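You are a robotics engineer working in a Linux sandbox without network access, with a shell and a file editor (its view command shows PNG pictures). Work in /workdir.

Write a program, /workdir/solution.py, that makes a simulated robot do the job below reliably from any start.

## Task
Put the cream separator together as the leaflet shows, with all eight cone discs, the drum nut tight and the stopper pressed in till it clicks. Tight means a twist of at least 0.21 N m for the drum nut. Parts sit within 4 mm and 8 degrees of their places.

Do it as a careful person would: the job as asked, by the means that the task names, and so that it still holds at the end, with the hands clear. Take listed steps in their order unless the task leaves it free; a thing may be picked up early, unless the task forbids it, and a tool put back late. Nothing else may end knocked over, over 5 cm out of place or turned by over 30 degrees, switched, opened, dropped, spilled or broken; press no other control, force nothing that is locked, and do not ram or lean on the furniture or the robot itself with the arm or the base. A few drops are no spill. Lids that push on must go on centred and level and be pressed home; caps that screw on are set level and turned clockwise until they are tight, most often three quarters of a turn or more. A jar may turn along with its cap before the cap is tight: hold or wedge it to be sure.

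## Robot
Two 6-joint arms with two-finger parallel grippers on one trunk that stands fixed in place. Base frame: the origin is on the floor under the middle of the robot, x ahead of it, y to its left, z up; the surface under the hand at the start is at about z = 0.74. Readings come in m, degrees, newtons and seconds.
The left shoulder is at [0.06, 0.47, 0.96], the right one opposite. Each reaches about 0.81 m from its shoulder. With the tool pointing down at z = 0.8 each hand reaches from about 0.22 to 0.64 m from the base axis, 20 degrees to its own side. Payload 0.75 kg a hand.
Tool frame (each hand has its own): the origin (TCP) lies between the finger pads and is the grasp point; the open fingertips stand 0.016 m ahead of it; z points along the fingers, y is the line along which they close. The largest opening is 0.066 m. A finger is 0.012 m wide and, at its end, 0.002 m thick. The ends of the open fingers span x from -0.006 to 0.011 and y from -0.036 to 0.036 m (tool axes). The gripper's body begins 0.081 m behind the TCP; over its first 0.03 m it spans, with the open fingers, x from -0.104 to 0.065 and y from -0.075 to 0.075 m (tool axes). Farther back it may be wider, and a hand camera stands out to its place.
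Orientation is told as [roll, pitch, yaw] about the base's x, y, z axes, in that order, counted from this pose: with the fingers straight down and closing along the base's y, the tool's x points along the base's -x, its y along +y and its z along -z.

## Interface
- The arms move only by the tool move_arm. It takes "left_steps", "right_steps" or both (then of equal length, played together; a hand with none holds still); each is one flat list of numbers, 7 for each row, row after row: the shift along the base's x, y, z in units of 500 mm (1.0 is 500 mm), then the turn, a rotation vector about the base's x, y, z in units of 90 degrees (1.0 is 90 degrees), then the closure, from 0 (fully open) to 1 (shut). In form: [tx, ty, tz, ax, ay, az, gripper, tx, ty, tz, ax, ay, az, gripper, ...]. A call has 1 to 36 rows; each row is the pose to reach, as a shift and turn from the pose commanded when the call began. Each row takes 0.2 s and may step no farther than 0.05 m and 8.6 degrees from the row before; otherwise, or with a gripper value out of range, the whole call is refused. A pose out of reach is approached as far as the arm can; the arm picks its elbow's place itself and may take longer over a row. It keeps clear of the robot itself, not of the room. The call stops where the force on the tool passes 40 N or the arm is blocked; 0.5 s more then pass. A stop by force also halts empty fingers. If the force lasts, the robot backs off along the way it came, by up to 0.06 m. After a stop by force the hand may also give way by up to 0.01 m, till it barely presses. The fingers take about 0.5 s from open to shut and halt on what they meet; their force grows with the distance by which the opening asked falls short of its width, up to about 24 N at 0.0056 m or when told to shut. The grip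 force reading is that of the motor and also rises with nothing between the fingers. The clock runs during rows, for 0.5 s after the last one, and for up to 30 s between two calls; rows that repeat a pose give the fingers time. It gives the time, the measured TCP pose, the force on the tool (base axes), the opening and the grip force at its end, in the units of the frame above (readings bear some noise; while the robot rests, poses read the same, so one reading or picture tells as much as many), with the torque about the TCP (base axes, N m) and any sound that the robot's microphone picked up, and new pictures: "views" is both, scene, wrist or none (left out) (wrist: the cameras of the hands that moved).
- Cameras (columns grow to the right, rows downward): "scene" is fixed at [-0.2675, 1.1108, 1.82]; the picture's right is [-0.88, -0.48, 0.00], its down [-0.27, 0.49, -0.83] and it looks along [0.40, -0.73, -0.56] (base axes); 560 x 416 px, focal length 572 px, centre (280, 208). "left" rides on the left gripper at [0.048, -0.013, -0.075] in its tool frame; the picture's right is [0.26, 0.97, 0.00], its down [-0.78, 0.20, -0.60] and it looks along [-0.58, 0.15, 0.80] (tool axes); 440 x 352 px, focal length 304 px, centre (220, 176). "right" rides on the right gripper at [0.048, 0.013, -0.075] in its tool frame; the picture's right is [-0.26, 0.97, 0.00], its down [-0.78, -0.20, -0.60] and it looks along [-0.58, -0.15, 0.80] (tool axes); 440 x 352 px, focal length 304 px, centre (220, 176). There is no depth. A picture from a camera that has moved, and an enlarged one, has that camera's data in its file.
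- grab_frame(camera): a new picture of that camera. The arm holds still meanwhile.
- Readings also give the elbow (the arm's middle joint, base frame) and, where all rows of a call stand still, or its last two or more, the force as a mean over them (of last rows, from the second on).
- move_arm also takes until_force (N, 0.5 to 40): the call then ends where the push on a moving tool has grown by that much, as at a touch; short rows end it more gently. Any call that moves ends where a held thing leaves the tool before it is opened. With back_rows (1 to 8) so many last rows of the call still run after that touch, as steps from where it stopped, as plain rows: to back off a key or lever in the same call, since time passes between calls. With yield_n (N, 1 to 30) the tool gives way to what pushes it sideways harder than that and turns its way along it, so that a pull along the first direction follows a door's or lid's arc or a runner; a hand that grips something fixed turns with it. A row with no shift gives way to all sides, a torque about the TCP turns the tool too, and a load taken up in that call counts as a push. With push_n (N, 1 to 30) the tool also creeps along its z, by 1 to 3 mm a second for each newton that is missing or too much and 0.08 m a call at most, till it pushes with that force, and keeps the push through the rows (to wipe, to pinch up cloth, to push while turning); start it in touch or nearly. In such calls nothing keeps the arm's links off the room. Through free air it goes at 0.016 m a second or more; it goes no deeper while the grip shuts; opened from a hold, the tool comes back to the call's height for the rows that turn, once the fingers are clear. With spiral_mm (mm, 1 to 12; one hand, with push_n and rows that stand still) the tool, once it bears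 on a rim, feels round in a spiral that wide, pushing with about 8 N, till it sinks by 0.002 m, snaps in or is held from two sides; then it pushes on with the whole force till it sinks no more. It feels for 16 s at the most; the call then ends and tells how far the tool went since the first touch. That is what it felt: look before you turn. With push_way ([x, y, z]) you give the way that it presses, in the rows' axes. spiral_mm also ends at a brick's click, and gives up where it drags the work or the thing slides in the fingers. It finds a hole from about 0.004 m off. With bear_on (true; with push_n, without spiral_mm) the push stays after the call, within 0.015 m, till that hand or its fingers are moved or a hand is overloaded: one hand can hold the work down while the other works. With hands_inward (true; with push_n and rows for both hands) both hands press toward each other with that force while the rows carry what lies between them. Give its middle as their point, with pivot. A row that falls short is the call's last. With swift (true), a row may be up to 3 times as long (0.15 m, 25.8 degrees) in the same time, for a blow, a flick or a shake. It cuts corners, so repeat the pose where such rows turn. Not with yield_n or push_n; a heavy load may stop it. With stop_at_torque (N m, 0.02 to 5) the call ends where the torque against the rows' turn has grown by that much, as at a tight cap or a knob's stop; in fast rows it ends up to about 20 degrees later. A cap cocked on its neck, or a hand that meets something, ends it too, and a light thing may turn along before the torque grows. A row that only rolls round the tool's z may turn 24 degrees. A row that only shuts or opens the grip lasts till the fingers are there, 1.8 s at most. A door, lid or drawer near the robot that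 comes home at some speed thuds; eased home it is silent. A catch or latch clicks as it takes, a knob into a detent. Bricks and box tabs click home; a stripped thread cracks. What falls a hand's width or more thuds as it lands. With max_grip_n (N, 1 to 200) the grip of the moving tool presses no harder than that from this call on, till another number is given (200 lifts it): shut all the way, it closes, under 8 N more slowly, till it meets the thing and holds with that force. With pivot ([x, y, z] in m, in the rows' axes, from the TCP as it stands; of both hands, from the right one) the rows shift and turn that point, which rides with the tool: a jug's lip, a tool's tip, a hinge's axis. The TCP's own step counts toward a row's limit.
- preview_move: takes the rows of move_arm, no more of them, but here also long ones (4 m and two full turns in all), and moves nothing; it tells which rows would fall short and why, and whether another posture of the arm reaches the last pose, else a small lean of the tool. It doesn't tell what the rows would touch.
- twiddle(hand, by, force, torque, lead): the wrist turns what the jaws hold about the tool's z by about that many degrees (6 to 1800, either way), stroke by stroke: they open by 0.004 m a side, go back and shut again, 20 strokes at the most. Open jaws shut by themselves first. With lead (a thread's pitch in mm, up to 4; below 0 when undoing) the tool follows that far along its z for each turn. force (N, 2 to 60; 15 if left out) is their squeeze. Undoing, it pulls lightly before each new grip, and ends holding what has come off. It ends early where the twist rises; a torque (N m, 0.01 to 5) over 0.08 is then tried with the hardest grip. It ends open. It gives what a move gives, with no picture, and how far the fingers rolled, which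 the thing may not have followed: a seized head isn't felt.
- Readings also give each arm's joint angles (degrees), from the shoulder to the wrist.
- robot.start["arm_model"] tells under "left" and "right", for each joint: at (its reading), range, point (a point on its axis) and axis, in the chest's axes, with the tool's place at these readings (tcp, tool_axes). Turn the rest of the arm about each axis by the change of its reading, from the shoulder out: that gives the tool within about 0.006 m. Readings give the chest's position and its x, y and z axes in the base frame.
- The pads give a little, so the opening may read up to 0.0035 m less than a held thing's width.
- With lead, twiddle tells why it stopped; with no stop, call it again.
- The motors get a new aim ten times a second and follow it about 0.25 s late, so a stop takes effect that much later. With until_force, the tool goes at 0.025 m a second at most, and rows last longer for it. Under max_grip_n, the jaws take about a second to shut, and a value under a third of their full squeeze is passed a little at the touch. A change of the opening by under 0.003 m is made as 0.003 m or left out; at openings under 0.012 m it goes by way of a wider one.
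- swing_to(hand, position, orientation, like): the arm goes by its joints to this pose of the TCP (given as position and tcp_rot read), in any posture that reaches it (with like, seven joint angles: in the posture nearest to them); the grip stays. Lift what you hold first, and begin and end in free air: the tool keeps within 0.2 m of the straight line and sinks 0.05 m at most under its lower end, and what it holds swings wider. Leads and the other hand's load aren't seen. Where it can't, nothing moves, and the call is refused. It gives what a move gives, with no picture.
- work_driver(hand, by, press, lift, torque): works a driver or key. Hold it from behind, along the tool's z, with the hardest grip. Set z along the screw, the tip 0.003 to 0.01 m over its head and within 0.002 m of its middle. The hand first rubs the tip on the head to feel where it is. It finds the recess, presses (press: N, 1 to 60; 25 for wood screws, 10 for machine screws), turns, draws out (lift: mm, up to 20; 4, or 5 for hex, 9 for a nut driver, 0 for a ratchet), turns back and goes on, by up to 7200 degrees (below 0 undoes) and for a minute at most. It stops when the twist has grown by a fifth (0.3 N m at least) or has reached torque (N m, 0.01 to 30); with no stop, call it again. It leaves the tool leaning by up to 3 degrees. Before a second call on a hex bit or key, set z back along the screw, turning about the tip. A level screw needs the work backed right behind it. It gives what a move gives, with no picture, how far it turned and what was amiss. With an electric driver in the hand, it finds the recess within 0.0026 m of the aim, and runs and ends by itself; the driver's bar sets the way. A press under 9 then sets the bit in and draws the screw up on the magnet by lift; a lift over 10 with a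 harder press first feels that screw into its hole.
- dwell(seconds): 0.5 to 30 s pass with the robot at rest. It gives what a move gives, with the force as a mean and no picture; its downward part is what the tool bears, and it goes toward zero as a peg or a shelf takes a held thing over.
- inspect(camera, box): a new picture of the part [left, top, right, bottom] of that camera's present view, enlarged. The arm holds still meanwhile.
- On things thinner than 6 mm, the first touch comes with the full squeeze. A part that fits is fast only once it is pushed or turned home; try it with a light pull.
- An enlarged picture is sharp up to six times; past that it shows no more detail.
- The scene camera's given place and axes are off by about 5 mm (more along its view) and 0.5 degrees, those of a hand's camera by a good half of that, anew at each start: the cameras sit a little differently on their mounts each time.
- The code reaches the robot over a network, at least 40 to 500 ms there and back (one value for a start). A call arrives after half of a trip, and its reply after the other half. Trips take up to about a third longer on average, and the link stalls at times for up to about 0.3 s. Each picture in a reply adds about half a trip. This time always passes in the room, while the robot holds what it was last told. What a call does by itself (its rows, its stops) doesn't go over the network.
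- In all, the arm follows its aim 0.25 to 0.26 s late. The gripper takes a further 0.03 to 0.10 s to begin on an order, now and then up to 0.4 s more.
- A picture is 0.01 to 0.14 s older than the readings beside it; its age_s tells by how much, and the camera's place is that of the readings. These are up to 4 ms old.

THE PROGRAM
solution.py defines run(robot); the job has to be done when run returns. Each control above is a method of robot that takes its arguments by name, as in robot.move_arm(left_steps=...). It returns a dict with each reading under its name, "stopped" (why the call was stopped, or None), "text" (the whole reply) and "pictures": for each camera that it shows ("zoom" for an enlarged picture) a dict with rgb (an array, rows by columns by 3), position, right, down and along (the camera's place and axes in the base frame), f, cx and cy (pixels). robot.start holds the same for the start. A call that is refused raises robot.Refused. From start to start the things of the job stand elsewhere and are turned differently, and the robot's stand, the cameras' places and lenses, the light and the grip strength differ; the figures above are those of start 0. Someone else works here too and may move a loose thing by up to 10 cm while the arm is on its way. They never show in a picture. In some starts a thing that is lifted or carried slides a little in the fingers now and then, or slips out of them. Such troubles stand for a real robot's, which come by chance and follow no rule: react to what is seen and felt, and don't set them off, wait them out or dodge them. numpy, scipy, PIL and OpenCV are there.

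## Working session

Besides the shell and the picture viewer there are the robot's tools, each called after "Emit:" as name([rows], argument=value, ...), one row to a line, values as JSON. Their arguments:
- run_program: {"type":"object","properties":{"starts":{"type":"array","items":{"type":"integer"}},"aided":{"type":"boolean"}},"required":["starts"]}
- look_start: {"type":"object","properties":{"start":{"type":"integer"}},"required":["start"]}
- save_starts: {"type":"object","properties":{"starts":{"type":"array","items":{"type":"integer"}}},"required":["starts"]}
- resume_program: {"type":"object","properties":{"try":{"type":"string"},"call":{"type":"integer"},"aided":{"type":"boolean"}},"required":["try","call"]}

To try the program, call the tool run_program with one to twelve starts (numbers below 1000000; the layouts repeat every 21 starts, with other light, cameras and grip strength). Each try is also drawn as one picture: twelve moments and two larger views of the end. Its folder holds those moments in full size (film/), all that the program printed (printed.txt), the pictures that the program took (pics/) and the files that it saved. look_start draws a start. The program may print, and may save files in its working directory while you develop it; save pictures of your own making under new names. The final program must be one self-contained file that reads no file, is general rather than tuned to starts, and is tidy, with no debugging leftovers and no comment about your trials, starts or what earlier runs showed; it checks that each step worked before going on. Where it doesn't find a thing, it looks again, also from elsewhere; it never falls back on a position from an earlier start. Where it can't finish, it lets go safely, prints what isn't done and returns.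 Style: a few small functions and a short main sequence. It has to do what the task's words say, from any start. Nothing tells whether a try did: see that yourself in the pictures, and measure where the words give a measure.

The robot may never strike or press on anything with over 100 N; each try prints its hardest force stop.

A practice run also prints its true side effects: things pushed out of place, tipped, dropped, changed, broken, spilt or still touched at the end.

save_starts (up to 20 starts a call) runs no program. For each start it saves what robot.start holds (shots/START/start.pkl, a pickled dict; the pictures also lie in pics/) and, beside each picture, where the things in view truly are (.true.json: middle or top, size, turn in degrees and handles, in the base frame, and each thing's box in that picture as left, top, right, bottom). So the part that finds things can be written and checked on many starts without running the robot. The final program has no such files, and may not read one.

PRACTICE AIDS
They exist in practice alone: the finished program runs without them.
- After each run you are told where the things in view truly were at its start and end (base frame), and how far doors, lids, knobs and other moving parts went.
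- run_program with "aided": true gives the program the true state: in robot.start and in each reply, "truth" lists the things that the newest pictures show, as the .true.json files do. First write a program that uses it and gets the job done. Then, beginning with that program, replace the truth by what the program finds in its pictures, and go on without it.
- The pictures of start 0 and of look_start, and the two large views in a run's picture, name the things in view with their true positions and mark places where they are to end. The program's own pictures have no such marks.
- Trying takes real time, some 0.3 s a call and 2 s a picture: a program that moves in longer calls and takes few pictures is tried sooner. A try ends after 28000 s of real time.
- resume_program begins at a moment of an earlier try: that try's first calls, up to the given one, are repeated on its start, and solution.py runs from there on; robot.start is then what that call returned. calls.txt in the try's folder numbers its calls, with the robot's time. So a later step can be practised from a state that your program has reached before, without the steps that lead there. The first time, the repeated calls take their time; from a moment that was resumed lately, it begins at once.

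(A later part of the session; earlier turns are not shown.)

```bash
cd /workdir; cat src/i_work.py src/j_job.py
```

```text
# ---------------------------------------------------------------- handling

STAGE, TIGHT = 12 * MM, 0.27
PECKS = [0 * X] * 2 + [radius * MM * heading(2.4 * i) for i, radius in enumerate(np.linspace(1, 3, 10))]


def grasp(thing, hold, shift=0 * Z, turned=0.0):
    """The tool's pose for taking a thing, or shifted from there and turned clockwise round it."""
    pose = thing.stance() @ hand_on(thing.kind, hold.tilt, hold.side, hold.taking - turned)
    return nudged(pose, shift + digging(pose, opening(thing.kind)) * Z)


def way_out(bench, thing, hold):
    """The line along which the hand comes and goes: upright or, where that is much more crowded, along the fingers."""
    def cost(way):
        stops = [hold.arm.joints_for(nudged(pose, part * headroom(thing.kind) * way)) for part in (0.5, 1)]
        return sum(strain(joints) + crowding(*room(hold.arm, joints, opening(thing.kind), points)) for joints in stops)

    pose, points = grasp(thing, hold), bench.points(without=thing)
    along = pose[:3, 2] / min(pose[2, 2], -0.5) * [1, 1, 0] + Z
    return along if not thing.stand and not hold.place.has(thing) and cost(along) + 4 < cost(Z) else Z


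def confirm(bench, thing, arm, shift):
    if not bench.look(arm, thing, shift, (0.5, 0.5, 3)):
        raise Trouble(f"the {thing.name} is not where it was")


def close_on(bench, thing, hold):
    """Brings the open fingers, which are about a thing, to their exact place and shuts them."""
    arm, width = hold.arm, thing.kind.grip[3]
    confirm(bench, thing, arm, (2, 2, 0.5))
    pose = grasp(thing, hold)
    arm.settle(pose, (PAD, 0, TIP), 1 * MM, 0.8 * MM)
    arm.grip(0)
    if abs(arm.gap - width + 1.2 * MM) > min(3 * MM, 0.45 * width):
        raise Trouble(f"the fingers missed the {thing.name}")
    centred = apply(pose, (inverse(pose) @ arm.tool())[:3, 3] * [1, 0, 1])
    thing.suppose(inverse(frame(centred, arm.tool()[:3, :3])) @ thing.pose(), (0.7, 0.5, 0.7), (1, 1, 1), arm)


def take(bench, thing, hold):
    """Grips a thing."""
    arm, kind, way = hold.arm, thing.kind, way_out(bench, thing, hold)
    arm.grip(FULL_GAP)
    bench.go(arm, arm.joints_for(grasp(thing, hold, headroom(kind) * way)))
    arm.retreat = way
    confirm(bench, thing, arm, (4, 4, 0.5))
    arm.closure = 1 - opening(kind) / FULL_GAP
    for height in (headroom(kind) - HOVER + 5 * MM, 0):
        arm.straight(grasp(thing, hold, height * way), step=8 * MM)
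        arm.settle(grasp(thing, hold, height * way), (PAD, 0, TIP), 1 * MM, 2 * MM)
    close_on(bench, thing, hold)


def measure_held(bench, thing, hold):
    if hold.arm.gap < 0.4 * thing.kind.grip[3]:
        raise Trouble(f"the {thing.name} has slipped out")
    if not foot_unseen(thing.kind, hold.tilt):
        bench.look(hold.arm, thing, (1.5, 0.6, 2.5), (3, 4, 6 if thing.kind.grip[0] else 2))


def tool_for(thing, hold, level, offset=0 * X):
    """The tool's pose that has the held thing upright over its place, with the foot at this level."""
    local = thing.local()
    rotation = hand_on(thing.kind, hold.tilt, hold.side, hold.putting)[:3, :3]
    rotation = turn(np.cross(rotation @ local[:3, 2], Z)) @ rotation
    if hold.place.yaw is not None:
        rotation = turn((hold.place.yaw - bearing(rotation @ local[:3, 0])) * Z) @ rotation
    rotation = turn(hold.place.slant * heading(hold.putting - np.pi / 2)) @ rotation
    return frame(hold.place.at(level) + offset - rotation @ local[:3, 3], rotation)


def twist(thing, hold, angle, level, **options):
    """Turns the held thing clockwise about its axis, aiming its foot at a level."""
    path, rows = [], max(round(abs(angle) / (6 * DEG)), 1)
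    for _ in range(rows):
        hold.putting -= angle / rows
        path.append(hold.arm.joints_for(tool_for(thing, hold, level)))
    hold.arm.play(path, touching=True, **options)


def descend(thing, hold, goal, offset=0 * X, press=0.0):
    """Lets a held thing down to a level in short stages, or till it catches."""
    arm = hold.arm
    while thing.level() > goal + 2 * MM:
        arm.settle(tool_for(thing, hold, thing.level(), offset), thing.local()[:3, 3], upward=3 * MM, tries=2)
        level = thing.level()
        aim = max(level - STAGE, goal - press)
        arm.straight(tool_for(thing, hold, aim, offset), step=4 * MM)
        if level - thing.level() < 0.3 * (level - aim):
            return


def bring(bench, thing, hold):
    """Lifts a gripped thing and carries it to just over where its close fit begins."""
    arm, place = hold.arm, hold.place
    if place.has(thing):
        arm.straight(tool_for(thing, hold, thing.highest() + 1 * MM + thing.kind.radius * place.slant), step=3 * MM)
        return
    around = [other.level() + other.kind.height for other in bench.things
              if other is not thing and np.linalg.norm((other.place() - thing.place())[:2]) < 0.03]
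    if thing.stand and thing.stand.name == "block":
        thing.stand.suppose(frame([*thing.place()[:2], TABLE]), (0.5, 0.5, 0.5))
    arm.rise(arm.tool()[2, 3] + max([thing.level(), *around]) - thing.level() + HOVER)
    thing.stand = None
    measure_held(bench, thing, hold)
    bench.go(arm, arm.joints_for(tool_for(thing, hold, place.top + HOVER)))
    measure_held(bench, thing, hold)
    arm.straight(tool_for(thing, hold, place.top + 7 * MM + 0.5 * thing.kind.radius * place.slant), step=6 * MM)
    descend(thing, hold, max(place.entry, place.seat) + 6 * MM)


def lower(bench, thing, hold):
    """Lets a held thing down into its place. Where it catches, it is lifted a little and tried again just beside."""
    arm, place = hold.arm, hold.place
    goal, mouth, level = place.release or place.seat, max(place.entry, place.seat), thing.level()
    level = max(level - 2 * MM, mouth + 4 * MM) if level > mouth - 2 * MM else level
    for offset in PECKS:
        measure_held(bench, thing, hold)
        arm.settle(tool_for(thing, hold, level, offset), thing.local()[:3, 3], 0.5 * MM, 2 * MM, tries=6)
        descend(thing, hold, goal, offset, (1 if place.release else 4) * MM)
        if place.twist and not place.fasten:
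            find_key(thing, hold)
        arm.ease()
        measure_held(bench, thing, hold)
        if thing.highest() < goal + 4.5 * MM:
            return
        level = thing.highest() + 4 * MM
        arm.straight(tool_for(thing, hold, level + 3 * MM, offset), step=4 * MM)
    raise Trouble(f"the {thing.name} does not go into its place")


def nest(bench, thing, hold):
    """Dips the ring's low edge into the drum base and brings it close to the wall, so that the rest can follow."""
    arm, place, uphill = hold.arm, hold.place, heading(hold.putting)
    for shift, level in ((3, place.entry + 3 * MM), (2, place.release), (-1, place.release)):
        measure_held(bench, thing, hold)
        pose = tool_for(thing, hold, level, shift * MM * uphill)
        if shift > 0:
            arm.straight(pose, step=3 * MM)
        arm.settle(pose, thing.local()[:3, 3], 0.5 * MM, 1 * MM)


def tuck(bench, thing, place):
    """Wipes the ring's high side off the wall of the drum base, inwards with the shut fingertips."""
    arm, kind, high = bench.right, thing.kind, bearing(-thing.pose()[:3, 2])
    stance = frame(place.at(place.release - 3 * MM))
    costs = hold_costs(arm, kind, stance, HOVER, 0, bench.points(without=thing))
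    costs += 20 * wrap(AZIMUTHS + np.array([[90], [-90]]) * DEG - high) ** 2
    i, j, k = np.unravel_index(costs.argmin(), costs.shape)
    hand, outward = hand_on(kind, TILTS[i], (1, -1)[j], AZIMUTHS[k]), heading(AZIMUTHS[k] + (90, -90)[j] * DEG)
    bench.go(arm, arm.joints_for(nudged(stance @ hand, 25 * MM * Z)))
    bench.look(arm, thing, (1, 1, 1), (2, 2, 1))
    arm.grip(0)
    for shift, height in ((6.5, 7), (6.5, 0), (-1, 0), (-1, 25)):
        pose = frame(place.at(place.release + (height - 3) * MM) + shift * MM * outward) @ hand
        arm.straight(pose, step=3 * MM, touching=not height)
        if height == 7:
            arm.settle(pose, (PAD, 0, TIP))
    arm.grip(FULL_GAP)
    expect(thing, place)
    if not bench.inspect(thing):
        bench.search(thing)


def find_key(thing, hold):
    """Turns the drum base on the square spindle till it drops."""
    start, seat = hold.putting, hold.place.seat
    while thing.level() > seat + 4 * MM and start - hold.putting < hold.place.twist:
        twist(thing, hold, 16 * DEG, seat)
    if thing.level() > seat + 4 * MM:
        twist(thing, hold, hold.putting - start, hold.place.top + 4 * MM)
    elif hold.putting != start:
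        twist(thing, hold, -8 * DEG, seat - 5 * MM)


def regrip(bench, thing, hold):
    """Opens the fingers on the nut, turns them back to where a stroke begins and grips it anew."""
    arm, level = hold.arm, thing.level()
    turned = (hold.taking - bearing(arm.tool()[:3, 1]) + 100 * DEG) % (2 * np.pi) - 10 * DEG
    hold.putting = hold.taking - turned
    arm.straight(tool_for(thing, hold, level + 0.5 * MM), touching=True)
    thing.suppose(frame(thing.place()), (0.5, 0.5, 0.5))
    arm.grip(opening(thing.kind))
    parts = easing(abs(turned) / (7 * DEG))
    arm.play([arm.joints_for(grasp(thing, hold, 2 * MM * Z, (1 - part) * turned)) for part in parts])
    arm.settle(grasp(thing, hold, 0.5 * MM * Z), (PAD, 0, TIP), 1.5 * MM, 1.5 * MM, tries=2)
    close_on(bench, thing, hold)
    hold.putting = hold.taking


def tighten(bench, thing, hold):
    """Starts the nut on its thread and screws it down, till it stops the hand twice or the fingers long only slip on it."""
    place, stops, slipped = hold.place, 0, 0
    twist(thing, hold, place.twist, thing.level() - 3 * MM, stop_at_torque=TIGHT)
    let_go(hold.arm, thing, thing.level() + thing.kind.height)
    thing.suppose(frame(thing.place()), (1, 1, 1))
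    best, stroke = longest_stroke(bench, thing, place)
    vars(hold).update(vars(best))
    take(bench, thing, hold)
    for _ in range(int(4500 * DEG / stroke)):
        level = thing.level()
        twist(thing, hold, stroke, max(level - 2 * MM, place.seat - 1 * MM), stop_at_torque=TIGHT)
        stops += bool(hold.arm.reply["stopped"]) and level < place.seat + 2.5 * MM
        slipped += stroke * (level < place.seat + 1 * MM)
        if stops == 2 or slipped > 1100 * DEG:
            return
        regrip(bench, thing, hold)
    raise Trouble("the drum nut does not get tight")


def press(bench, thing, hold):
    """Pushes the stopper down till it clicks: in the fingers or, if they slip on it, with their tips on its knob."""
    arm, top = hold.arm, thing.kind.height * Z
    pose = tool_for(thing, hold, hold.place.seat)
    if arm.bear_down(pose, thing.local()[:3, 3]):
        return
    let_go(arm, thing, hold.place.seat + thing.kind.height - 10 * MM)
    expect(thing, hold.place)
    if bench.look(arm, thing, (1, 1, 1), (5, 5, 1)) and thing.lean() < 5 * DEG:
        tip = np.array([PAD + 4 * MM * np.sign(hold.tilt), 0, TIP])
        pose[:3, 3] += apply(thing.pose(), top) - apply(pose, tip)
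        arm.grip(8 * MM)
        arm.straight(nudged(pose, 3 * MM * Z), step=4 * MM)
        arm.settle(nudged(pose, 3 * MM * Z), tip)
        if arm.bear_down(pose, tip):
            return
    raise Trouble("the stopper does not click")


def let_go(arm, thing, level):
    """Opens the fingers a little and lifts them to a level before they open fully."""
    arm.ease()
    if arm.closure == 1:
        arm.grip(min(arm.gap + 10 * MM, FULL_GAP))
    thing.suppose(thing.pose(), (0.5, 0.5, 0.5), (0.3, 0.3, 2))
    arm.rise(TABLE + level + 35 * MM)
    arm.grip(FULL_GAP)


def put(bench, thing, hold):
    """Carries a gripped thing to its place, sets it in and lets go."""
    place = hold.place
    bring(bench, thing, hold)
    (nest if place.slant else lower)(bench, thing, hold)
    if place.fasten:
        place.fasten(bench, thing, hold)
    let_go(hold.arm, thing, max(place.top, place.seat + thing.kind.height))
    expect(thing, place)


def expect(thing, place):
    thing.suppose(frame(place.at(place.seat), turn(thing.yaw() * Z)), (0.5, 0.5, 0.5), (0.3, 0.3, 2))
    thing.stand = place.anchor if place.anchor.name == thing.kind.stand else None


def way_back(thing, hold):
    """The hold that returns a thing to where it is now."""
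    place = place_on(thing.stand, thing.kind) if thing.stand else Place(mark(thing.place()), thing.level(), thing.level())
    return dataclasses.replace(hold, place=place, putting=hold.taking)


def move(bench, thing, hold, work=None):
    """Takes a thing to the hold's place, or works with it and puts it back, and tells whether that went as planned.

    Either way the hands are empty afterwards, and the thing has been seen where it then is.
    """
    back, done = way_back(thing, hold), False
    try:
        take(bench, thing, hold)
        if work:
            bring(bench, thing, hold)
            work()
        put(bench, thing, back if work else hold)
        done = True
    except Trouble as trouble:
        print(trouble)
        arm = hold.arm
        if thing.holder and arm.gap > 0.4 * thing.kind.grip[3] and not hold.place.has(thing):
            with contextlib.suppress(Trouble):
                put(bench, thing, back)
        let_go(arm, thing, max(arm.tool()[2, 3] - TABLE + 20 * MM, thing.level() + thing.kind.height))
        below = [place for place in (hold.place, back.place) if place.aside(thing) < 30 * MM]
        expect(thing, [*below, Place(mark(thing.place()), 0)][0])
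    seat = thing.level()
    if not bench.inspect(thing) or (thing.level() < seat - 2.3 * MM and not done):
        bench.search(thing)
    return done


def push(bench, later, thing):
    """Pushes a thing that no hand can get at along the table, with the stopper as a rod."""
    def stroke():
        arm, level = hold.arm, hold.place.seat
        arm.settle(tool_for(rod, hold, level), rod.local()[:3, 3], upward=1 * MM)
        arm.straight(tool_for(rod, hold, level, way), step=3 * MM)
        thing.suppose(nudged(thing.pose(), way - (GAP - 6 * MM) * unit(way)), (3, 3, 0.5))
        arm.straight(tool_for(rod, hold, level, way - 6 * MM * unit(way)), step=3 * MM)
        arm.straight(tool_for(rod, hold, hold.place.top + HOVER, way - 6 * MM * unit(way)))

    rod = bench.named("stopper")[0]
    hold, way = plan_push(bench, later, thing, rod)
    if hold.cost == np.inf or rod is thing:
        return False
    move(bench, rod, hold, stroke)
    if not bench.inspect(thing, (6, 6, 0.5), (0.3, 0.3, 10)):
        bench.search(thing)
    return True


# ---------------------------------------------------------------- the job

@dataclass
class Step:
    """A step of the leaflet, in mm over the table and degrees from the crank's side; the fields are those of a place."""
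    name: str
    onto: str
    entry: float
    seat: float
    release: float = 0
    yaw: float = None
    twist: float = 0
    slant: float = 0
    fasten: object = None

    def part(self, bench):
        return min(bench.named(self.name), key=lambda part: np.linalg.norm(part.place() - bench.right.shoulder))

    def place(self, bench):
        anchor = next(part for part in bench.stack if part.name == self.onto)
        top = max(part.level() + part.kind.height for part in bench.stack)
        yaw = None if self.yaw is None else bench.stack[0].yaw() + self.yaw * DEG
        return Place(anchor, self.seat * MM, top, self.entry * MM, self.release * MM, yaw, self.twist * DEG,
                     self.slant * DEG, self.fasten)


DRUM = [Step("drum base", "housing", 122, 110.3, twist=108),
        Step("sealing ring", "drum base", 143, 118, 133.5, slant=20),
        Step("disc carrier", "drum base", 192, 118),
        *[Step("cone disc", "drum base", 163, 122 + 4 * i, max(138, 128 + 4 * i)) for i in range(8)],
        Step("necked disc", "drum base", 163, 154),
        Step("drum hood", "drum base", 135, 122),
        Step("drum nut", "drum base", 206, 197.5, 203, twist=72, fasten=tighten)]
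COVERS = [Step("skim milk spout", "housing", 125, 114, yaw=125),
          Step("cream spout", "skim milk spout", 194, 186, yaw=-125),
          Step("float chamber", "cream spout", 219, 211.7),
          Step("float", "float chamber", 236, 224, 236),
          Step("bowl", "float chamber", 253, 246.3),
          Step("stopper", "bowl", 277, 259, 263.5, fasten=press)]


def foreseen(bench, steps):
    """The bench as it will be after these steps."""
    later = copy.copy(bench)
    for step in steps:
        part, place = step.part(later), step.place(later)
        seated = Thing(step.name, frame(place.at(place.seat), turn((place.yaw or 0) * Z)), Filter())
        later.things, later.stack = [seated, *(thing for thing in later.things if thing is not part)], [*later.stack, seated]
    return later


def make_way(bench, steps, bearable):
    """Moves those parts to better places that would be hard to bring once the stack has grown."""
    for index, step in enumerate(steps):
        thing = step.part(bench)
        for _ in range(0 if thing.kind.stand else 4):
            later = foreseen(bench, steps[:index])
            waiting = plan(later, thing, step.place(later)).cost
            if waiting < bearable:
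                break
            hold = relay(bench, later, thing, step.place(later))
            if hold.cost < min(waiting, 2 * HARD):
                move(bench, thing, hold)
            elif waiting < 2 * HARD or not push(bench, later, thing):
                break


def assemble(bench, step):
    """Puts a part in its place, and goes on till it is seen to sit there."""
    for thing in [thing for thing in bench.things if thing.missed and thing not in bench.stack]:
        if not bench.inspect(thing):
            bench.search(thing)
    thing, place, fast = step.part(bench), step.place(bench), not step.fasten
    for _ in range(8):
        hold = plan(bench, thing, place)
        if place.slant and place.has(thing) and thing.level() < place.release - 5 * MM:
            with contextlib.suppress(Trouble):
                tuck(bench, thing, place)
        elif hold.cost < np.inf:
            fast |= move(bench, thing, hold) and hold.place is place
        elif not place.has(thing) and not push(bench, bench, thing):
            break
        if fast and (place.seats(thing) or place.has(thing) and hold.cost == np.inf):
            bench.stack.append(thing)
            return
    raise Trouble(f"the {thing.name} is not in its place")


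def run(robot):
    bench = Bench(robot)
    try:
        bench.survey()
        make_way(bench, DRUM + COVERS, 2 * HARD - 3)
        for step in DRUM:
            assemble(bench, step)
        make_way(bench, COVERS, EASY)
        for step in COVERS:
            assemble(bench, step)
    except Trouble as trouble:
        print("Not finished:", trouble)
    bench.park()
```

```bash
cd /workdir; cat src/e_vision.py; cat dev/wrap.py; cat dev/r1.py dev/mk.sh
```

```text
# ---------------------------------------------------------------- seeing

NEARBY = np.array([[0, 0], [1.5, 0], [-1.5, 0], [0, 1.5], [0, -1.5]])


def finger_section(gap, side, height):
    """The corners of a finger's cross-section at this height over its tip, in the tool's frame."""
    inner, outer = gap / 2, gap / 2 + 2.5 * MM + 0.425 * height
    return np.array([[x, side * y, 15.5 * MM - height] for y in (inner, outer)
                     for x in (8.4 * MM + 0.205 * height, -1.3 * MM - 0.356 * height)])


def solid(corners):
    """A convex body: its corners and the planes that bound it."""
    return corners, np.unique(ConvexHull(corners).equations.round(6), axis=0)


@functools.cache
def fingers(gap):
    return [solid(np.vstack([finger_section(gap, side, height * MM) for height in span]))
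            for span in ((0, 12), (12, 50, 72), (72, 92)) for side in (1, -1)]


def blocked(points, eye, planes, margin=1.3 * MM):
    """Which points a convex body hides from the eye."""
    slope = (points - eye) @ planes[:, :3].T + 1e-12
    way = (margin - planes[:, 3] - planes[:, :3] @ eye) / slope
    return np.where(slope < 0, way, 0).max(axis=1, initial=0) < np.where(slope > 0, way, 1).min(axis=1, initial=1)


def finger_rods(gap, side):
    near, far = np.array([8.43, side * 2.49, 15.5]), np.array([-1.26, side * 0.13, 15.5])
    up_near, up_far, across = np.array([0.205, side * 0.425, -1]), np.array([-0.356, side * 0.097, -1]), 9.69 * X
    lines = ((near + 1.5 * up_near, near + 22 * up_near), (far + 0.15 * across, far + 0.85 * across),
             (far + 2 * up_far, far + 30 * up_far))
    return [(a * MM + side * gap / 2 * Y, b * MM + side * gap / 2 * Y, 0) for a, b in lines]


def sample(image, pixels):
    pixels = pixels.astype(np.float32).reshape(len(pixels), -1, 2)
    return cv2.remap(image, pixels[..., 0], pixels[..., 1], cv2.INTER_LINEAR, borderMode=cv2.BORDER_REPLICATE)


def edge_field(image):
    """Edge direction as the doubled angle, of a length that nears 1 on clear edges."""
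    dx, dy = cv2.Sobel(image, -1, 1, 0, scale=1 / 8), cv2.Sobel(image, -1, 0, 1, scale=1 / 8)
    field = np.dstack([(dx * dx - dy * dy).sum(axis=2), 2 * (dx * dy).sum(axis=2)])
    return field / (np.linalg.norm(field, axis=2, keepdims=True) + 40)


class View:
    """A hand camera's picture, with the arm's readings."""

    def __init__(self, arm, picture):
        self.arm, self.joints, self.rgb = arm, arm.joints, picture["rgb"]
        self.focal, self.centre = picture["f"], np.array([picture["cx"], picture["cy"]]) - 0.5
        self.image = cv2.GaussianBlur(16 * np.sqrt(self.rgb.astype(np.float32)), (0, 0), 0.7)
        self.field = edge_field(self.image)
        self.fingers, self.free = fingers(round(arm.gap, 3))[:4], np.zeros(self.rgb.shape[:2], np.uint8)
        self.free[3:-3, 3:-3] = 1
        for corners, _ in self.fingers:
            hull = cv2.convexHull(self.project(corners, arm.camera_in_tool()).astype(np.int32))
            cv2.fillConvexPoly(self.free, hull, 0)
            cv2.polylines(self.free, [hull], True, 0, int(self.focal / 30))

    def camera(self):
        return self.arm.tool(self.joints) @ self.arm.camera_in_tool()

    def project(self, points, camera):
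        seen = apply(inverse(camera), points)
        return self.centre + self.focal * seen[:, :2] / np.maximum(seen[:, 2:], 1e-3)

    def jacobian(self, point):
        """How a frame that rides with the camera at this point moves with the state."""
        result = self.arm.jacobian(point, self.arm.mount, self.joints)
        lever = point - self.camera()[:3, 3]
        result[:3, self.arm.mount] += np.cross(result[3:, self.arm.mount].T, lever).T
        return result

    def faces(self, thing):
        """Whether any of a thing can be in the picture."""
        camera = self.camera()
        points = apply(inverse(camera) @ thing.pose(), thing.kind.skin[::7])
        return np.any(np.all(self.focal * np.abs(points[:, :2]) < points[:, 2:] * self.centre, axis=1))

    def shows(self, points, others):
        camera = self.camera()
        shown = np.all(np.abs(self.project(points, camera) - self.centre) < self.centre - 3, axis=1)
        in_tool = apply(inverse(self.arm.tool(self.joints)), points)
        for _, planes in self.fingers:
            shown &= ~blocked(in_tool, self.arm.camera_in_tool()[:3, 3], planes)
        for other in others:
            if other and other.kind and shown.any():
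                shown[shown] = ~other.hides(points[shown], camera[:3, 3])
        return shown

    def outline(self, thing, others, edges=None):
        """The visible points of a thing's edges and their steps, in the room's frame."""
        pose = thing.pose()
        edges = (edges or thing.edges)(apply(inverse(pose), self.camera()[:3, 3]))
        points, steps = (np.vstack(column) for column in zip(*edges))
        points, steps = apply(pose, points), steps @ pose[:3, :3].T
        shown = self.shows(points, {thing, *others})
        return points[shown], steps[shown]

    def normals(self, points, steps, camera):
        """Pixels, the edges' normals there, and the length in pixels that each point stands for."""
        pixels = self.project(points, camera)
        along = (self.project(points + 0.01 * steps, camera) - pixels) * 100
        return pixels, unit(along)[:, ::-1] * [1, -1], np.linalg.norm(along, axis=1)

    def agreement(self, pixels, normals, field=None):
        """How well the picture's edges run along these, for each point and each of its places."""
        field = sample(self.field if field is None else field, pixels)
        return field[..., 0] * (normals[:, :1] ** 2 - normals[:, 1:] ** 2) + field[..., 1] * 2 * normals.prod(1)[:, None]

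    def nearest_edges(self, pixels, normals, reach):
        """Signed distance along each normal to the likeliest edge, and whether there is one."""
        offsets = np.arange(-reach - 1, reach + 1.01, 0.5)
        line = pixels[:, None] + offsets[:, None] * normals[:, None]
        aside = 1.2 * normals[:, None, ::-1] * [1, -1]
        colours = sum(sample(self.image, line + sign * aside) for sign in (-1, 0, 1)) / 3
        slope, offsets = np.linalg.norm(colours[:, 2:] - colours[:, :-2], axis=2), offsets[2:-2]
        before, here, after = slope[:, :-2], slope[:, 1:-1], slope[:, 2:]
        merit = ((here >= after) & (here > before)) * np.minimum(here, 25) * np.exp(-1.4 * (offsets / reach) ** 2)
        best = np.arange(len(pixels)), merit.argmax(axis=1)
        between = 0.25 * (before - after)[best] / np.minimum((before - 2 * here + after)[best], -1e-6)
        return offsets[best[1]] + between.clip(-0.5, 0.5), (here[best] > 5) & (merit[best] > 0)

    def painted(self, thing, others):
        """The share of a thing's sample places that have its colour."""
        radius, height, ranges = thing.kind.paint
        points = apply(thing.pose(), circle(radius * MM, (height + 0.2) * MM, 24))
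        points = points[self.shows(points, {thing, *others})]
        if not len(points):
            return 0.5
        colours = sample(self.rgb, self.project(points, self.camera())).astype(np.float32) / 255
        colours = cv2.cvtColor(colours, cv2.COLOR_RGB2HSV)[:, 0]
        colours[:, 0] = wrap(colours[:, 0], 360)
        low, high = np.transpose(ranges)
        return np.all((colours >= low) & (colours <= high), axis=1).mean()


class Fit:
    """A thing's outline drawn onto the edges of a view, from where it is believed to be or where a guess ended.

    Its support tells how much of the outline found an edge.
    """

    def __init__(self, view, thing, others, guess=None):
        view.arm.visit(view.joints)
        self.view, self.thing, self.camera, self.start, self.origin = view, thing, view.camera(), thing.pose(), thing.place()
        self.support, self.size, self.surprise, self.change = 0.0, 0.0, 0.0, np.zeros(6)
        if guess:
            back, end = self.start @ inverse(guess.start), guess.end()
            self.points, self.steps = apply(back, guess.points), guess.steps @ back[:3, :3].T
            self.change = np.concatenate([end[:3, 3] - self.origin, turn_between(self.start, end)])
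        else:
            self.points, self.steps = view.outline(thing, others)
        if len(self.points) < 16:
            return
        self.jacobian = thing.jacobian() - view.jacobian(self.origin)
        sight = self.points.mean(axis=0) - self.camera[:3, 3]
        noise = np.diag([(0.1 * MM) ** 2 + 0.0006 ** 2 * (sight @ sight)] * 3 + [(0.3 * DEG) ** 2] * 3)
        noise[:3, :3] += np.outer(sight, sight) * 0.003 ** 2
        self.prior = self.jacobian @ thing.belief.cov @ self.jacobian.T + noise
        self.size = np.minimum(view.normals(self.points, self.steps, self.camera)[2], 4).sum()
        if not guess:
            self.slide()
        for reach in (2, 2, 2, 2) if guess else (5, 3, 3, 2, 2):
            pixels, normals, weights, slopes = self.linearised()
            gaps, found = view.nearest_edges(pixels, normals, reach)
            self.improve(slopes, gaps, weights * found / (1 + (gaps / (0.3 * reach)) ** 2) ** 2, 0.3 * reach)
        self.support = np.average(view.agreement(pixels, normals)[:, 0] * found / (1 + gaps ** 4), weights=weights)
        self.surprise = self.change @ np.linalg.solve(self.prior, self.change)

    def linearised(self):
        spin = turn(self.change[3:])
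        levers = (self.points - self.origin) @ spin.T
        points = self.origin + self.change[:3] + levers
        pixels, normals, lengths = self.view.normals(points, self.steps @ spin.T, self.camera)
        seen = apply(inverse(self.camera), points)
        slopes = np.column_stack([normals, -(normals * seen[:, :2]).sum(axis=1) / seen[:, 2]])
        slopes = self.view.focal / seen[:, 2:] * slopes @ self.camera[:3, :3].T
        return pixels, normals, np.minimum(lengths / 4, 1), np.hstack([slopes, np.cross(levers, slopes)])

    def slide(self):
        """Shifts the outline as a whole to where it agrees best with the picture."""
        pixels, normals, weights, slopes = self.linearised()
        doubt = np.sqrt(np.einsum("ij,jk,ik->i", slopes, self.prior, slopes).max())
        reach = np.clip(3 * doubt, 3, 45)
        shifts = np.array(list(itertools.product(np.linspace(-reach, reach, 2 * int(reach / 1.3) + 1), repeat=2)))
        merit = weights @ self.view.agreement(pixels[:, None] + shifts, normals)
        merit *= 1 - 0.15 * (shifts ** 2).sum(axis=1) / reach ** 2
        self.improve(slopes, normals @ shifts[merit.argmax()], weights, 1.5)

    def improve(self, slopes, gaps, weights, scatter):
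        weighted, firmness = slopes.T * weights / scatter ** 2, np.linalg.inv(self.prior)
        self.posterior = np.linalg.inv(weighted @ slopes + firmness)
        self.change = self.change + self.posterior @ (weighted @ gaps - firmness @ self.change)

    def end(self):
        return nudged(self.start, self.change[:3], self.change[3:])

    def clarity(self):
        return self.support * self.size / (self.size + 100)

    def good(self, least=0.4):
        return self.support > least and self.surprise < 40

    def accept(self):
        self.thing.belief.update(self.jacobian, self.prior, self.change, self.posterior)


SCATTER = np.random.default_rng(0).standard_normal((3000, 6)) * np.linspace(0, 1.5, 3000)[:, None] ** 0.5


def seek(view, thing, others, shift, spin, count=10):
    """The best fit of a thing in a view, among those from poses about so far off (mm and degrees)."""
    def merit(index):
        thing.base = nudged(base, changes[index, :3], changes[index, 3:])
        fit = Fit(view, thing, others)
        thing.base = nudged(thing.base, axes.T @ fit.change[:3], axes.T @ fit.change[3:])
        fit = Fit(view, thing, others)
        likeness = fit.clarity() * (0.5 + 0.5 * view.painted(thing, others))
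        thing.base = base
        return likeness * (1 - 0.004 * SCATTER[index] @ SCATTER[index]), index, fit

    base, changes, camera = thing.base, SCATTER @ thing.play(shift, spin).T, view.camera()
    axes = thing.holder.tool()[:3, :3] if thing.holder else np.eye(3)
    points, steps = (column[::2] for column in view.outline(thing, others))
    if len(points) < 8:
        return Fit(view, thing, others)
    _, normals, lengths = view.normals(points, steps, camera)
    spins = Rotation.from_rotvec(changes[:, 3:] @ axes.T).as_matrix()
    moved = thing.place() + changes[:, :3] @ axes.T + np.einsum("kij,nj->nki", spins, points - thing.place())
    pixels = view.project(moved.reshape(-1, 3), camera).reshape(len(points), -1, 2)
    scores = np.minimum(lengths, 4) @ view.agreement(pixels, normals, cv2.GaussianBlur(view.field, (0, 0), 2))
    chosen = [0]
    for index in np.argsort(-scores)[:200]:
        if len(chosen) < count and np.abs(pixels[:, chosen] - pixels[:, [index]]).mean(axis=(0, 2)).min() > 2:
            chosen.append(index)
    return max(map(merit, chosen))[2]


@functools.cache
def peaks(view, kind, foot, count=20, cell=2 * MM):
    """Upright poses in which the picture shows this kind's rims, each with its score."""
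    camera = view.camera()
    size = 400
    corner = camera[:2, 3] + 0.25 * camera[:2, 2] - size * cell / 2
    score = np.zeros((size, size), np.float32)
    for radius, height in kind.profile[kind.rims]:
        plane = camera[:3, :3].T @ np.column_stack([cell * X, cell * Y, [*corner, foot + height] - camera[:3, 3]])
        lens = np.array([[view.focal, 0, view.centre[0]], [0, view.focal, view.centre[1]], Z]) @ plane
        image, free = (cv2.warpPerspective(layer, lens, (size, size), flags=cv2.INTER_LINEAR | cv2.WARP_INVERSE_MAP)
                       for layer in (view.image, view.free))
        field = edge_field(image) * free[..., None]
        span = int(radius / cell) + 2
        dy, dx = np.mgrid[-span:span + 1, -span:span + 1]
        ring, angle = np.clip(1.2 - np.abs(np.hypot(dx, dy) - radius / cell), 0, 1), 2 * np.arctan2(dy, dx)
        for layer, wave in ((field[..., 0], np.cos(angle)), (field[..., 1], np.sin(angle))):
            score += cv2.filter2D(layer, -1, ring * wave / ring.sum() / len(kind.rims))
    rows, columns = np.nonzero((score == cv2.dilate(score, np.ones((9, 9)))) & (score > 0.15))
    best = np.argsort(-score[rows, columns])[:count]
    return [(score[rows[i], columns[i]], frame([*corner + cell * np.array([columns[i], rows[i]]), foot])) for i in best]


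def grid(xs, ys, z):
    return np.array(list(itertools.product(xs, ys, [z])))


@functools.cache
def sprawls(view, name):
    """Poses in which the picture shows a part lying on its side, each with its score."""
    thing, camera, found = Thing(name, np.eye(4), Filter()), view.camera(), []
    field, fallen = cv2.GaussianBlur(view.field * view.free[..., None], (0, 0), 1.5), thing.kind.fallen()
    shifts = grid(*[np.arange(-24, 25, 3) * MM] * 2, 0)
    spots = grid(np.arange(0.22, 0.8, 0.05), np.arange(-0.95, 0.46, 0.05), TABLE)
    spots = spots[view.shows(spots, ()) & (np.linalg.norm(spots - camera[:3, 3], axis=1) < 0.5)]
    for spot, yaw in itertools.product(spots, np.arange(0, 360, 10) * DEG):
        thing.base = frame(spot, turn(yaw * Z)) @ fallen
        points, steps = (column[::2] for column in view.outline(thing, ()))
        if len(points) > 10:
            _, normals, lengths = view.normals(points, steps, camera)
            pixels = view.project((points[:, None] + shifts).reshape(-1, 3), camera).reshape(len(points), -1, 2)
            scores = lengths @ view.agreement(pixels, normals, field) / (lengths.sum() + 50)
            found.append((scores.max(), nudged(thing.base, shifts[scores.argmax()])))
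    return sorted(found, key=lambda guess: -guess[0])[:60]


# ---- development wrapper
import pickle,time,os,sys,io
np.set_printoptions(precision=1,suppress=True,linewidth=200)
_L=open('log.txt','w');_N=[0];_T0=time.time();_VIEWS=[];_B=[None];_SEEN=set()
def log(*a): print(f'[{_N[0]}]',*a,file=_L,flush=True)
TN={'necked top disc':'necked disc','milk float':'float','milk tank':'bowl','tank stopper':'stopper'}
class _Robot:
    def __init__(s,r): s.r=r;s.start=r.start;s.Refused=r.Refused
    def __getattr__(s,n):
        f=getattr(s.r,n)
        def g(**k):
            _N[0]+=1
            try: rep=f(**k)
            except Exception as e:
                log('REFUSED',n,e);raise
            if k.get('push_n'): log('PUSH',k['push_n'],rep['right_position'],rep['right_ft_force'],rep['right_finger_gap'],[t['foot_top_z'] for t in rep.get('truth',[]) if 'stopper' in t['name']])
            if rep.get('stopped'): log('STOPPED',rep['stopped'])
            for key in rep:
                if 'sound' in key or 'heard' in key: log('SOUND',rep[key])
            t=' | '.join(l for l in rep['text'].split('\n') if l and not l.startswith(('left_','right_','chest','time_s','truth','picture','right joints','left joints')))
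            if t not in _SEEN or any(w in t for w in('click','thud','crack','short')): _SEEN.add(t);log('TEXT',t[:400])
            return rep
        return g
class _P(pickle.Pickler):
    def persistent_id(s,o):
        if isinstance(o,_Robot): return ('robot',)
        if isinstance(o,Kind): return ('kind',[n for n,k in KINDS.items() if k is o][0])
        if isinstance(o,type) and o.__name__ in('Bench','Arm','Thing','Filter','Hold','Step','Place','View','Fit'): return ('cls',o.__name__)
    def reducer_override(s,o):
        if type(o).__name__ in('Bench','Arm','Thing','Filter','Hold','Step','Place','View','Fit'):
            d=dict(o.__dict__)
            if 'reply' in d: d['reply']={k:v for k,v in d['reply'].items() if k!='pictures'}
            return object.__new__,(type(o),),d
        return NotImplemented
def _load(f,robot):
    class U(pickle.Unpickler):
        def persistent_load(s,p): return robot if p[0]=='robot' else KINDS[p[1]] if p[0]=='kind' else globals()[p[1]]
    r=U(open(f,'rb')).load()
    for t in r[0].things: t.__dict__.setdefault('missed',False)
    for a in r[0].arms: a.__dict__.setdefault('retreat',Z)
    return r
def checkpoint(bench,tag,extra=None):
    pickle.dump(_SAG,open('sag.pkl','wb'))
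    _P(open(f'ck_{tag}.pkl','wb')).dump((bench,_N[0],extra));log('CHECKPOINT',tag,f'{time.time()-_T0:.0f}s')
def _draw(view,things,scale=2):
    im=cv2.resize(view.rgb[...,::-1],None,fx=scale,fy=scale,interpolation=cv2.INTER_CUBIC).copy()
    for t in things:
        if not t.kind.rims or not view.faces(t): continue
        P,_=view.outline(t,things)
        for u in view.project(P,view.camera())[::2]: cv2.circle(im,tuple(int(x) for x in np.round(((u+.5)*scale-.5)*16)),28 if t.holder else 18,(255,255,0) if t.holder else (0,255,0),-1,cv2.LINE_AA,4)
    return im
def _wrap(cls,name):
    def deco(w):
        f=getattr(cls,name) if cls else globals()[name]
        g=lambda *a,**k: w(f,*a,**k)
        if cls: setattr(cls,name,g)
        else: globals()[name]=g
    return deco
def _tilt(R): return np.array([R[0,2],R[1,2]])/DEG
def _rel(bench,t):
    p=t.pose();return f'{t.name} rel {((p[:3,3]-[*bench.stack[0].place()[:2],TABLE])/MM).round(1)} lean {_tilt(p).round(1)}' if bench.stack else ''
@_wrap(Bench,'measure')
def _(f,b,view,thing,*a,**k):
    fit=f(b,view,thing,*a,**k);_VIEWS.append((thing,fit));return fit
_CUR=[None]
@_wrap(Bench,'picture')
def _(f,b,arm):
    v=f(b,arm);_LV[0]=v
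    if DRAW and _CUR[0]: _P(open(f'v_{_N[0]:04d}.pkl','wb')).dump((b,arm,arm.reply['pictures'][arm.name],*_CUR[0]))
    return v
_LV=[None]
@_wrap(Bench,'look')
def _(f,b,arm,thing,*a,**k):
    _VIEWS.clear();_CUR[0]=(thing,a);p0=thing.local();ok=f(b,arm,thing,*a,**k);_CUR[0]=None;view=_LV[0];fit=Fit(view,thing,b.things)
    ch=np.concatenate([thing.local()[:3,3]-p0[:3,3],turn_between(p0,thing.local())])
    log('  look',arm.name[0],'held' if thing.holder else 'free','' if ok else 'BAD',f'sup {fit.support:.2f}/{fit.size:.0f} ch',(ch*[1e3,1e3,1e3,57,57,57]).round(1),_rel(b,thing),'|',' '.join(f'{t.name.split()[-1][:4]}:{x.support:.2f}/{x.size:.0f}/{x.surprise:.0f}' for t,x in _VIEWS if x.size>100 and not x.good(.5)))
    tr=arm.reply.get('truth')
    if tr:
        c=[t for t in tr if TN.get(t['name'],t['name'])==thing.name]
        if c:
            t=min(c,key=lambda t:np.linalg.norm(t['centre']-thing.place()-thing.kind.height/2*Z));log('     truth',t['centre'],t['foot_top_z'],'yaw',t['yaw'],'tilt',t['tilt'],'est',(thing.place()+thing.pose()[:3,2]*thing.kind.height/2).round(4).tolist(),round(thing.yaw()/DEG))
    if DRAW: cv2.imwrite(f'look_{_N[0]:04d}.jpg',_draw(view,b.things),[1,88])
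    return ok
def print(*a,**k):
    if k.get('file') or _L is sys.stdout: return __import__('builtins').print(*a,**k)
    log('TROUBLE',*a)
@_wrap(Bench,'search')
def _(f,b,t): log(' SEARCH',t.name,t.place().round(3).tolist());r=f(b,t);log(' FOUND',t.name,t.place().round(3).tolist());return r
@_wrap(Bench,'likeness')
def _(f,b,t,place,*a):
    r=f(b,t,place,*a)
    if b.stack and r[0]>.27: log('  likeness',r[1][:3,3].round(3).tolist(),round(np.degrees(np.arccos(min(r[1][2,2],1)))),round(r[0],2),a[-1])
    return r
@_wrap(None,'move')
def _(f,b,t,h,*a):
    log(' MOVE',t.name,t.place().round(3).tolist(),h.arm.name,f'cost {h.cost:.1f} tilt {h.tilt/DEG:.0f} side {h.side} az {h.taking/DEG:.0f} {h.putting/DEG:.0f} to {h.place.anchor.name} {h.place.anchor.place()[:2].round(3).tolist()}');r=f(b,t,h,*a)
    log(' MOVED',r,_rel(b,t),f'yaw {(t.yaw()-b.stack[0].yaw())/DEG:.0f} aside {h.place.aside(t)/MM:.1f} over {(t.highest()-h.place.seat)/MM:.1f}');return r
@_wrap(Arm,'settle')
def _(f,arm,pose,point=(0,0,0),*a,**k):
    e=lambda: (apply(arm.tool(),np.array(point))-apply(pose,np.array(point)))/MM
    e0=e();n=_N[0];r=f(arm,pose,point,*a,**k);log('  settle',e0,'->',e(),'rot',turn_between(pose,arm.tool())/DEG,'calls',_N[0]-n,'F',arm.reply[arm.name+'_ft_force']);return r
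@_wrap(Arm,'straight')
def _(f,arm,pose,*a,**k):
    r=f(arm,pose,*a,**k);log('  straight to z',round((pose[2,3]-TABLE)/MM,1),'err',(arm.tool()[:3,3]-pose[:3,3])/MM,'F',arm.reply[arm.name+'_ft_force'],'gap',round(arm.gap/MM,1),_held(arm));return r
@_wrap(Arm,'bear_down')
def _(f,arm,pose,point):
    s0=arm.send
    def send(*a,**k):
        r=s0(*a,**k);log('   PRESS at',(apply(arm.tool(),point)-apply(pose,point))/MM,'rot',turn_between(pose,arm.tool())/DEG,'F',arm.reply[arm.name+'_ft_force'],'gap',round(arm.gap/MM,1));return r
    arm.send=send
    try: return f(arm,pose,point)
    finally: del arm.send
@_wrap(Arm,'grip')
def _(f,arm,gap,*a,**k):
    p=arm.tool()[:3,3];r=f(arm,gap,*a,**k);log('  grip',round(gap/MM,1),'->',round(arm.gap/MM,1),arm.reply[arm.name+'_finger_force'],'moved',(arm.tool()[:3,3]-p)/MM);return r
@_wrap(Bench,'go')
def _(f,b,arm,goal,*a,**k):
    t=time.time();r=f(b,arm,goal,*a,**k);log('  go',arm.name,(goal/DEG).round(),'err',(arm.tool()[:3,3]-arm.tool(goal)[:3,3])/MM,f'{time.time()-t:.1f}s');return r
def _held(arm):
    return ' '.join(f'foot {t.level()/MM:.1f}' for t in (_B[0].things if _B[0] else []) if t.holder is arm)
@_wrap(None,'twist')
def _(f,thing,hold,*a,**k):
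    r=f(thing,hold,*a,**k);arm=hold.arm;log('  twist az',round(hold.putting/DEG),'got',round(bearing(-arm.tool()[:3,0])/DEG),_held(arm),'F',arm.reply[arm.name+'_ft_force'],'M',arm.reply[arm.name+'_moment']);return r
_SAG=[]
@_wrap(Arm,'play')
def _(f,arm,path,*a,**k):
    j0=arm.joints;r=f(arm,path,*a,**k);_SAG.append((arm.name,arm.aim,arm.joints,path[-1]-path[max(-4,-len(path))],path[-1]-j0));return r
STEPS=DRUM+COVERS
def devstart(robot):
    robot=_Robot(robot)
    if RESUME:
        bench,_N[0],extra=_load(RESUME,robot)
        pass
    else: bench,extra=Bench(robot),None
    _B[0]=bench
    return bench,extra
@_wrap(Bench,'tour')
def _(f,b,arm,*a):
    vs=f(b,arm,*a);_TOUR.extend((arm.name,v.joints,v.pic) for v in vs);pickle.dump((arm.robot.start,_TOUR),open('tour.pkl','wb'));return vs
_TOUR=[]
@_wrap(View,'__init__')
def _(f,v,arm,picture): f(v,arm,picture);v.pic=picture
def run(robot):
    bench,first=devstart(robot)
    try:
        if first is None:
            bench.survey();first=FIRST
            for t in bench.things: log(t.name,t.place().round(4).tolist(),round(bearing(t.pose()[:3,0])/DEG))
        for i in range(first,LAST):
            checkpoint(bench,i,i);log('STEP',i,STEPS[i].name)
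            if i in (0,14): make_way(bench,*((COVERS,EASY) if i else (STEPS,2*HARD-3)))
            assemble(bench,STEPS[i])
        checkpoint(bench,LAST,LAST);log('ALL DONE')
    except Trouble as e: log('GAVE UP',e)
    bench.park()
#!/bin/bash
# mk.sh runfile LAST [try tag]
cd /workdir
{ cat src/*.py; echo; echo "DRAW=${DRAW:-True};LAST=$2;FIRST=${FIRST:-0}"; if [ -n "$3" ]; then echo "RESUME='$(ls -d /workdir/runs/$3*)/ck_$4.pkl'"; else echo "RESUME=None"; fi; cat dev/wrap.py dev/$1.py; } > solution.py
python3 -m py_compile solution.py
[ -n "$3" ] && grep -h "CHECKPOINT $4 " runs/$3*/log.txt; ls -d runs/$3* | tail -1
```

```bash
cd /workdir; cat dev/map2.py dev/dry.py dev/ev.sh dev/seg.sh dev/ld.py; python3 dev/map2.py 042_start3 042_start10 042_start12 042_start17 029_start36 042_start6; ls runs | tail -12
```

```text
exec(open('/workdir/dev/ld.py').read())
ims=[]
for tr in sys.argv[1:]:
    b=ld(tr,'ck_0')[0]
    im=np.full((400,560,3),255,np.uint8)
    def px(p): return (int(250-(p[1]+0.1)*700),int(390-(p[0]-0.25)*700))
    for t in b.things:
        for p in t.skin(): cv2.circle(im,px(p),0,(int(min(255,(p[2]-.74)*2000)),0,0),-1)
    for t in b.things:
        if t.name not in('cone disc','peg','bar','block'): cv2.putText(im,t.name.split()[-1],px(t.place()),0,.45,(0,0,255),1)
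    for a in b.arms:
        for r in (0.6,0.7,0.76): cv2.circle(im,px(a.shoulder),int(r*700),(0,150,0) if a.side>0 else (0,160,255),1)
    cv2.putText(im,tr,(5,15),0,.6,(0,0,0),1);cv2.rectangle(im,(0,0),(559,399),(0,0,0))
    ims.append(im)
while len(ims)%3: ims.append(ims[0]*0)
cv2.imwrite('/tmp/map.png',np.vstack([np.hstack(ims[i:i+3]) for i in range(0,len(ims),3)]))
exec(open('/workdir/dev/ld.py').read())
log=lambda *a:0
RT=[]
def goto(b,arm,goal,what,load=()):
    t0=time.time()
    other=b.left if arm is b.right else b.right;other.joints=posture(other,*PARKED[other.name])
    try:
        rows=route(arm,goal,b.points(),load)
        c=min(room(arm,r,arm.gap,b.points(),load)[1].min() for r in rows)
        if time.time()-t0>2.5 or c<5*MM: print('      slow/tight route',what,f'{time.time()-t0:.1f}s rows {len(rows)} body {c/MM:.0f}')
    except Trouble as e: print('      NO ROUTE',what,(arm.joints/DEG).round(),(goal/DEG).round())
    arm.joints=goal
def move(b,t,h,work=None):
    if work: return
    if h.place.anchor not in b.stack or h.cost>4: print('  ',t.name,t.place()[:2].round(2).tolist(),h.arm.name,f'cost {h.cost:.1f} tilt {h.tilt/DEG:.0f} az {h.taking/DEG:.0f} {h.putting/DEG:.0f} to {h.place.anchor.name}',h.place.anchor.place()[:2].round(2).tolist()) if t.name!='cone disc' or h.cost>8 else 0
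    if ROUTES:
        arm,k,pl=h.arm,t.kind,h.place;g=t.stance()@hand_on(k,h.tilt,h.side,h.taking);arm.gap=FULL_GAP
        goto(b,arm,arm.joints_for(nudged(g,headroom(k)*way_out(b,t,h))),'to '+t.name)
        t.suppose(inverse(g)@t.pose(),(0,0,0),(0,0,0),arm);arm.gap=k.grip[3];arm.joints=arm.raised(arm.joints_for(g),g[2,3]+HOVER+(t.stand.kind.height-k.rest if t.stand else 0))
        goto(b,arm,arm.joints_for(tool_for(t,h,pl.top+HOVER)),'with '+t.name,[solid(apply(t.local(),k.skin[::3]))])
        j=arm.joints_for(tool_for(t,h,pl.release or pl.seat));arm.joints=arm.raised(j,TABLE+max(pl.top,pl.seat+k.height)+35*MM);arm.gap=FULL_GAP
    t.suppose(frame((0,0,0),turn((h.place.yaw or 0)*Z)),(0,0,0));expect(t,h.place)
    if ROUTES:
        arm=b.nearest_arm(t.place())
        j=next(b.viewpoints(arm,t.place()+.7*k.height*Z,.2),None)
        if j is None: print('      NO VIEW',t.name)
        else: goto(b,arm,j,'view '+t.name)
    return True
def push(b,later,t):
    t0=time.time();h,way=plan_push(b,later,t,b.named('stopper')[0])
    if way is None or h.cost==np.inf: print('   NO PUSH',t.name);return False
    print('   push',t.name,t.place()[:2].round(2).tolist(),(way[:2]/MM).round(),f'cost {h.cost:.1f} tilt {h.tilt/DEG:.0f} az {h.taking/DEG:.0f} {h.putting/DEG:.0f} {time.time()-t0:.0f}s');t.suppose(nudged(t.pose(),way-8*MM*unit(way)),(0,0,0));return True
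ROUTES=not os.environ.get('NOROUTE')
for tr in sys.argv[1:]:
    b=ld(tr,'ck_0')[0];t0=time.time();print('==',tr,'housing',b.stack[0].place().round(3).tolist(),flush=True)
    for steps,ahead,limit in ((DRUM,DRUM+COVERS,2*HARD-3),(COVERS,COVERS,EASY)):
        make_way(b,ahead,limit);print('   --')
        for s in steps:
            try: assemble(b,s)
            except Trouble as e: print('   FAIL',e);t=s.part(b);expect(t,s.place(b));b.stack.append(t)
    print(f'   {time.time()-t0:.0f}s',flush=True)
#!/bin/bash
# ev.sh try [width] : events
grep -E "TROUBLE|GAVE|SEARCH|FOUND|STOPPED|SOUND|ALL DONE|MOVE|BAD|TUCK|thud|likeness" /workdir/runs/$1/log.txt | sed -e 's/  */ /g' -e 's/\[ /[/g' -e 's/; the commanded.*//' | cut -c1-${2:-150}
#!/bin/bash
# seg.sh try from to [width] [exclude]
awk -F'[][]' -v a=$2 -v b=$3 '$2>=a && $2<=b' /workdir/runs/$1/log.txt | grep -vE "TEXT|${5:-zzzz}" | sed -e 's/  */ /g' -e 's/\[ /[/g' -e 's/ \]/]/g' -e 's/; the commanded.*//' | cut -c1-${4:-160}
import glob,os,sys
os.chdir('/tmp')
src=''.join(open(f).read() for f in sorted(glob.glob('/workdir/src/*.py')))+'\nDRAW=False;LAST=0;RESUME=None\n'+open('/workdir/dev/wrap.py').read().replace("_L=open('log.txt','w')","_L=sys.stdout")
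exec(src,globals())
def ld(run,name): return _load(glob.glob(f'/workdir/runs/{run}*/{name}.pkl')[0],None)
041_start7
041_start8
042_start10
042_start12
042_start17
042_start2
042_start3
042_start6
043_start12
043_start17
043_start3
043_start36
```

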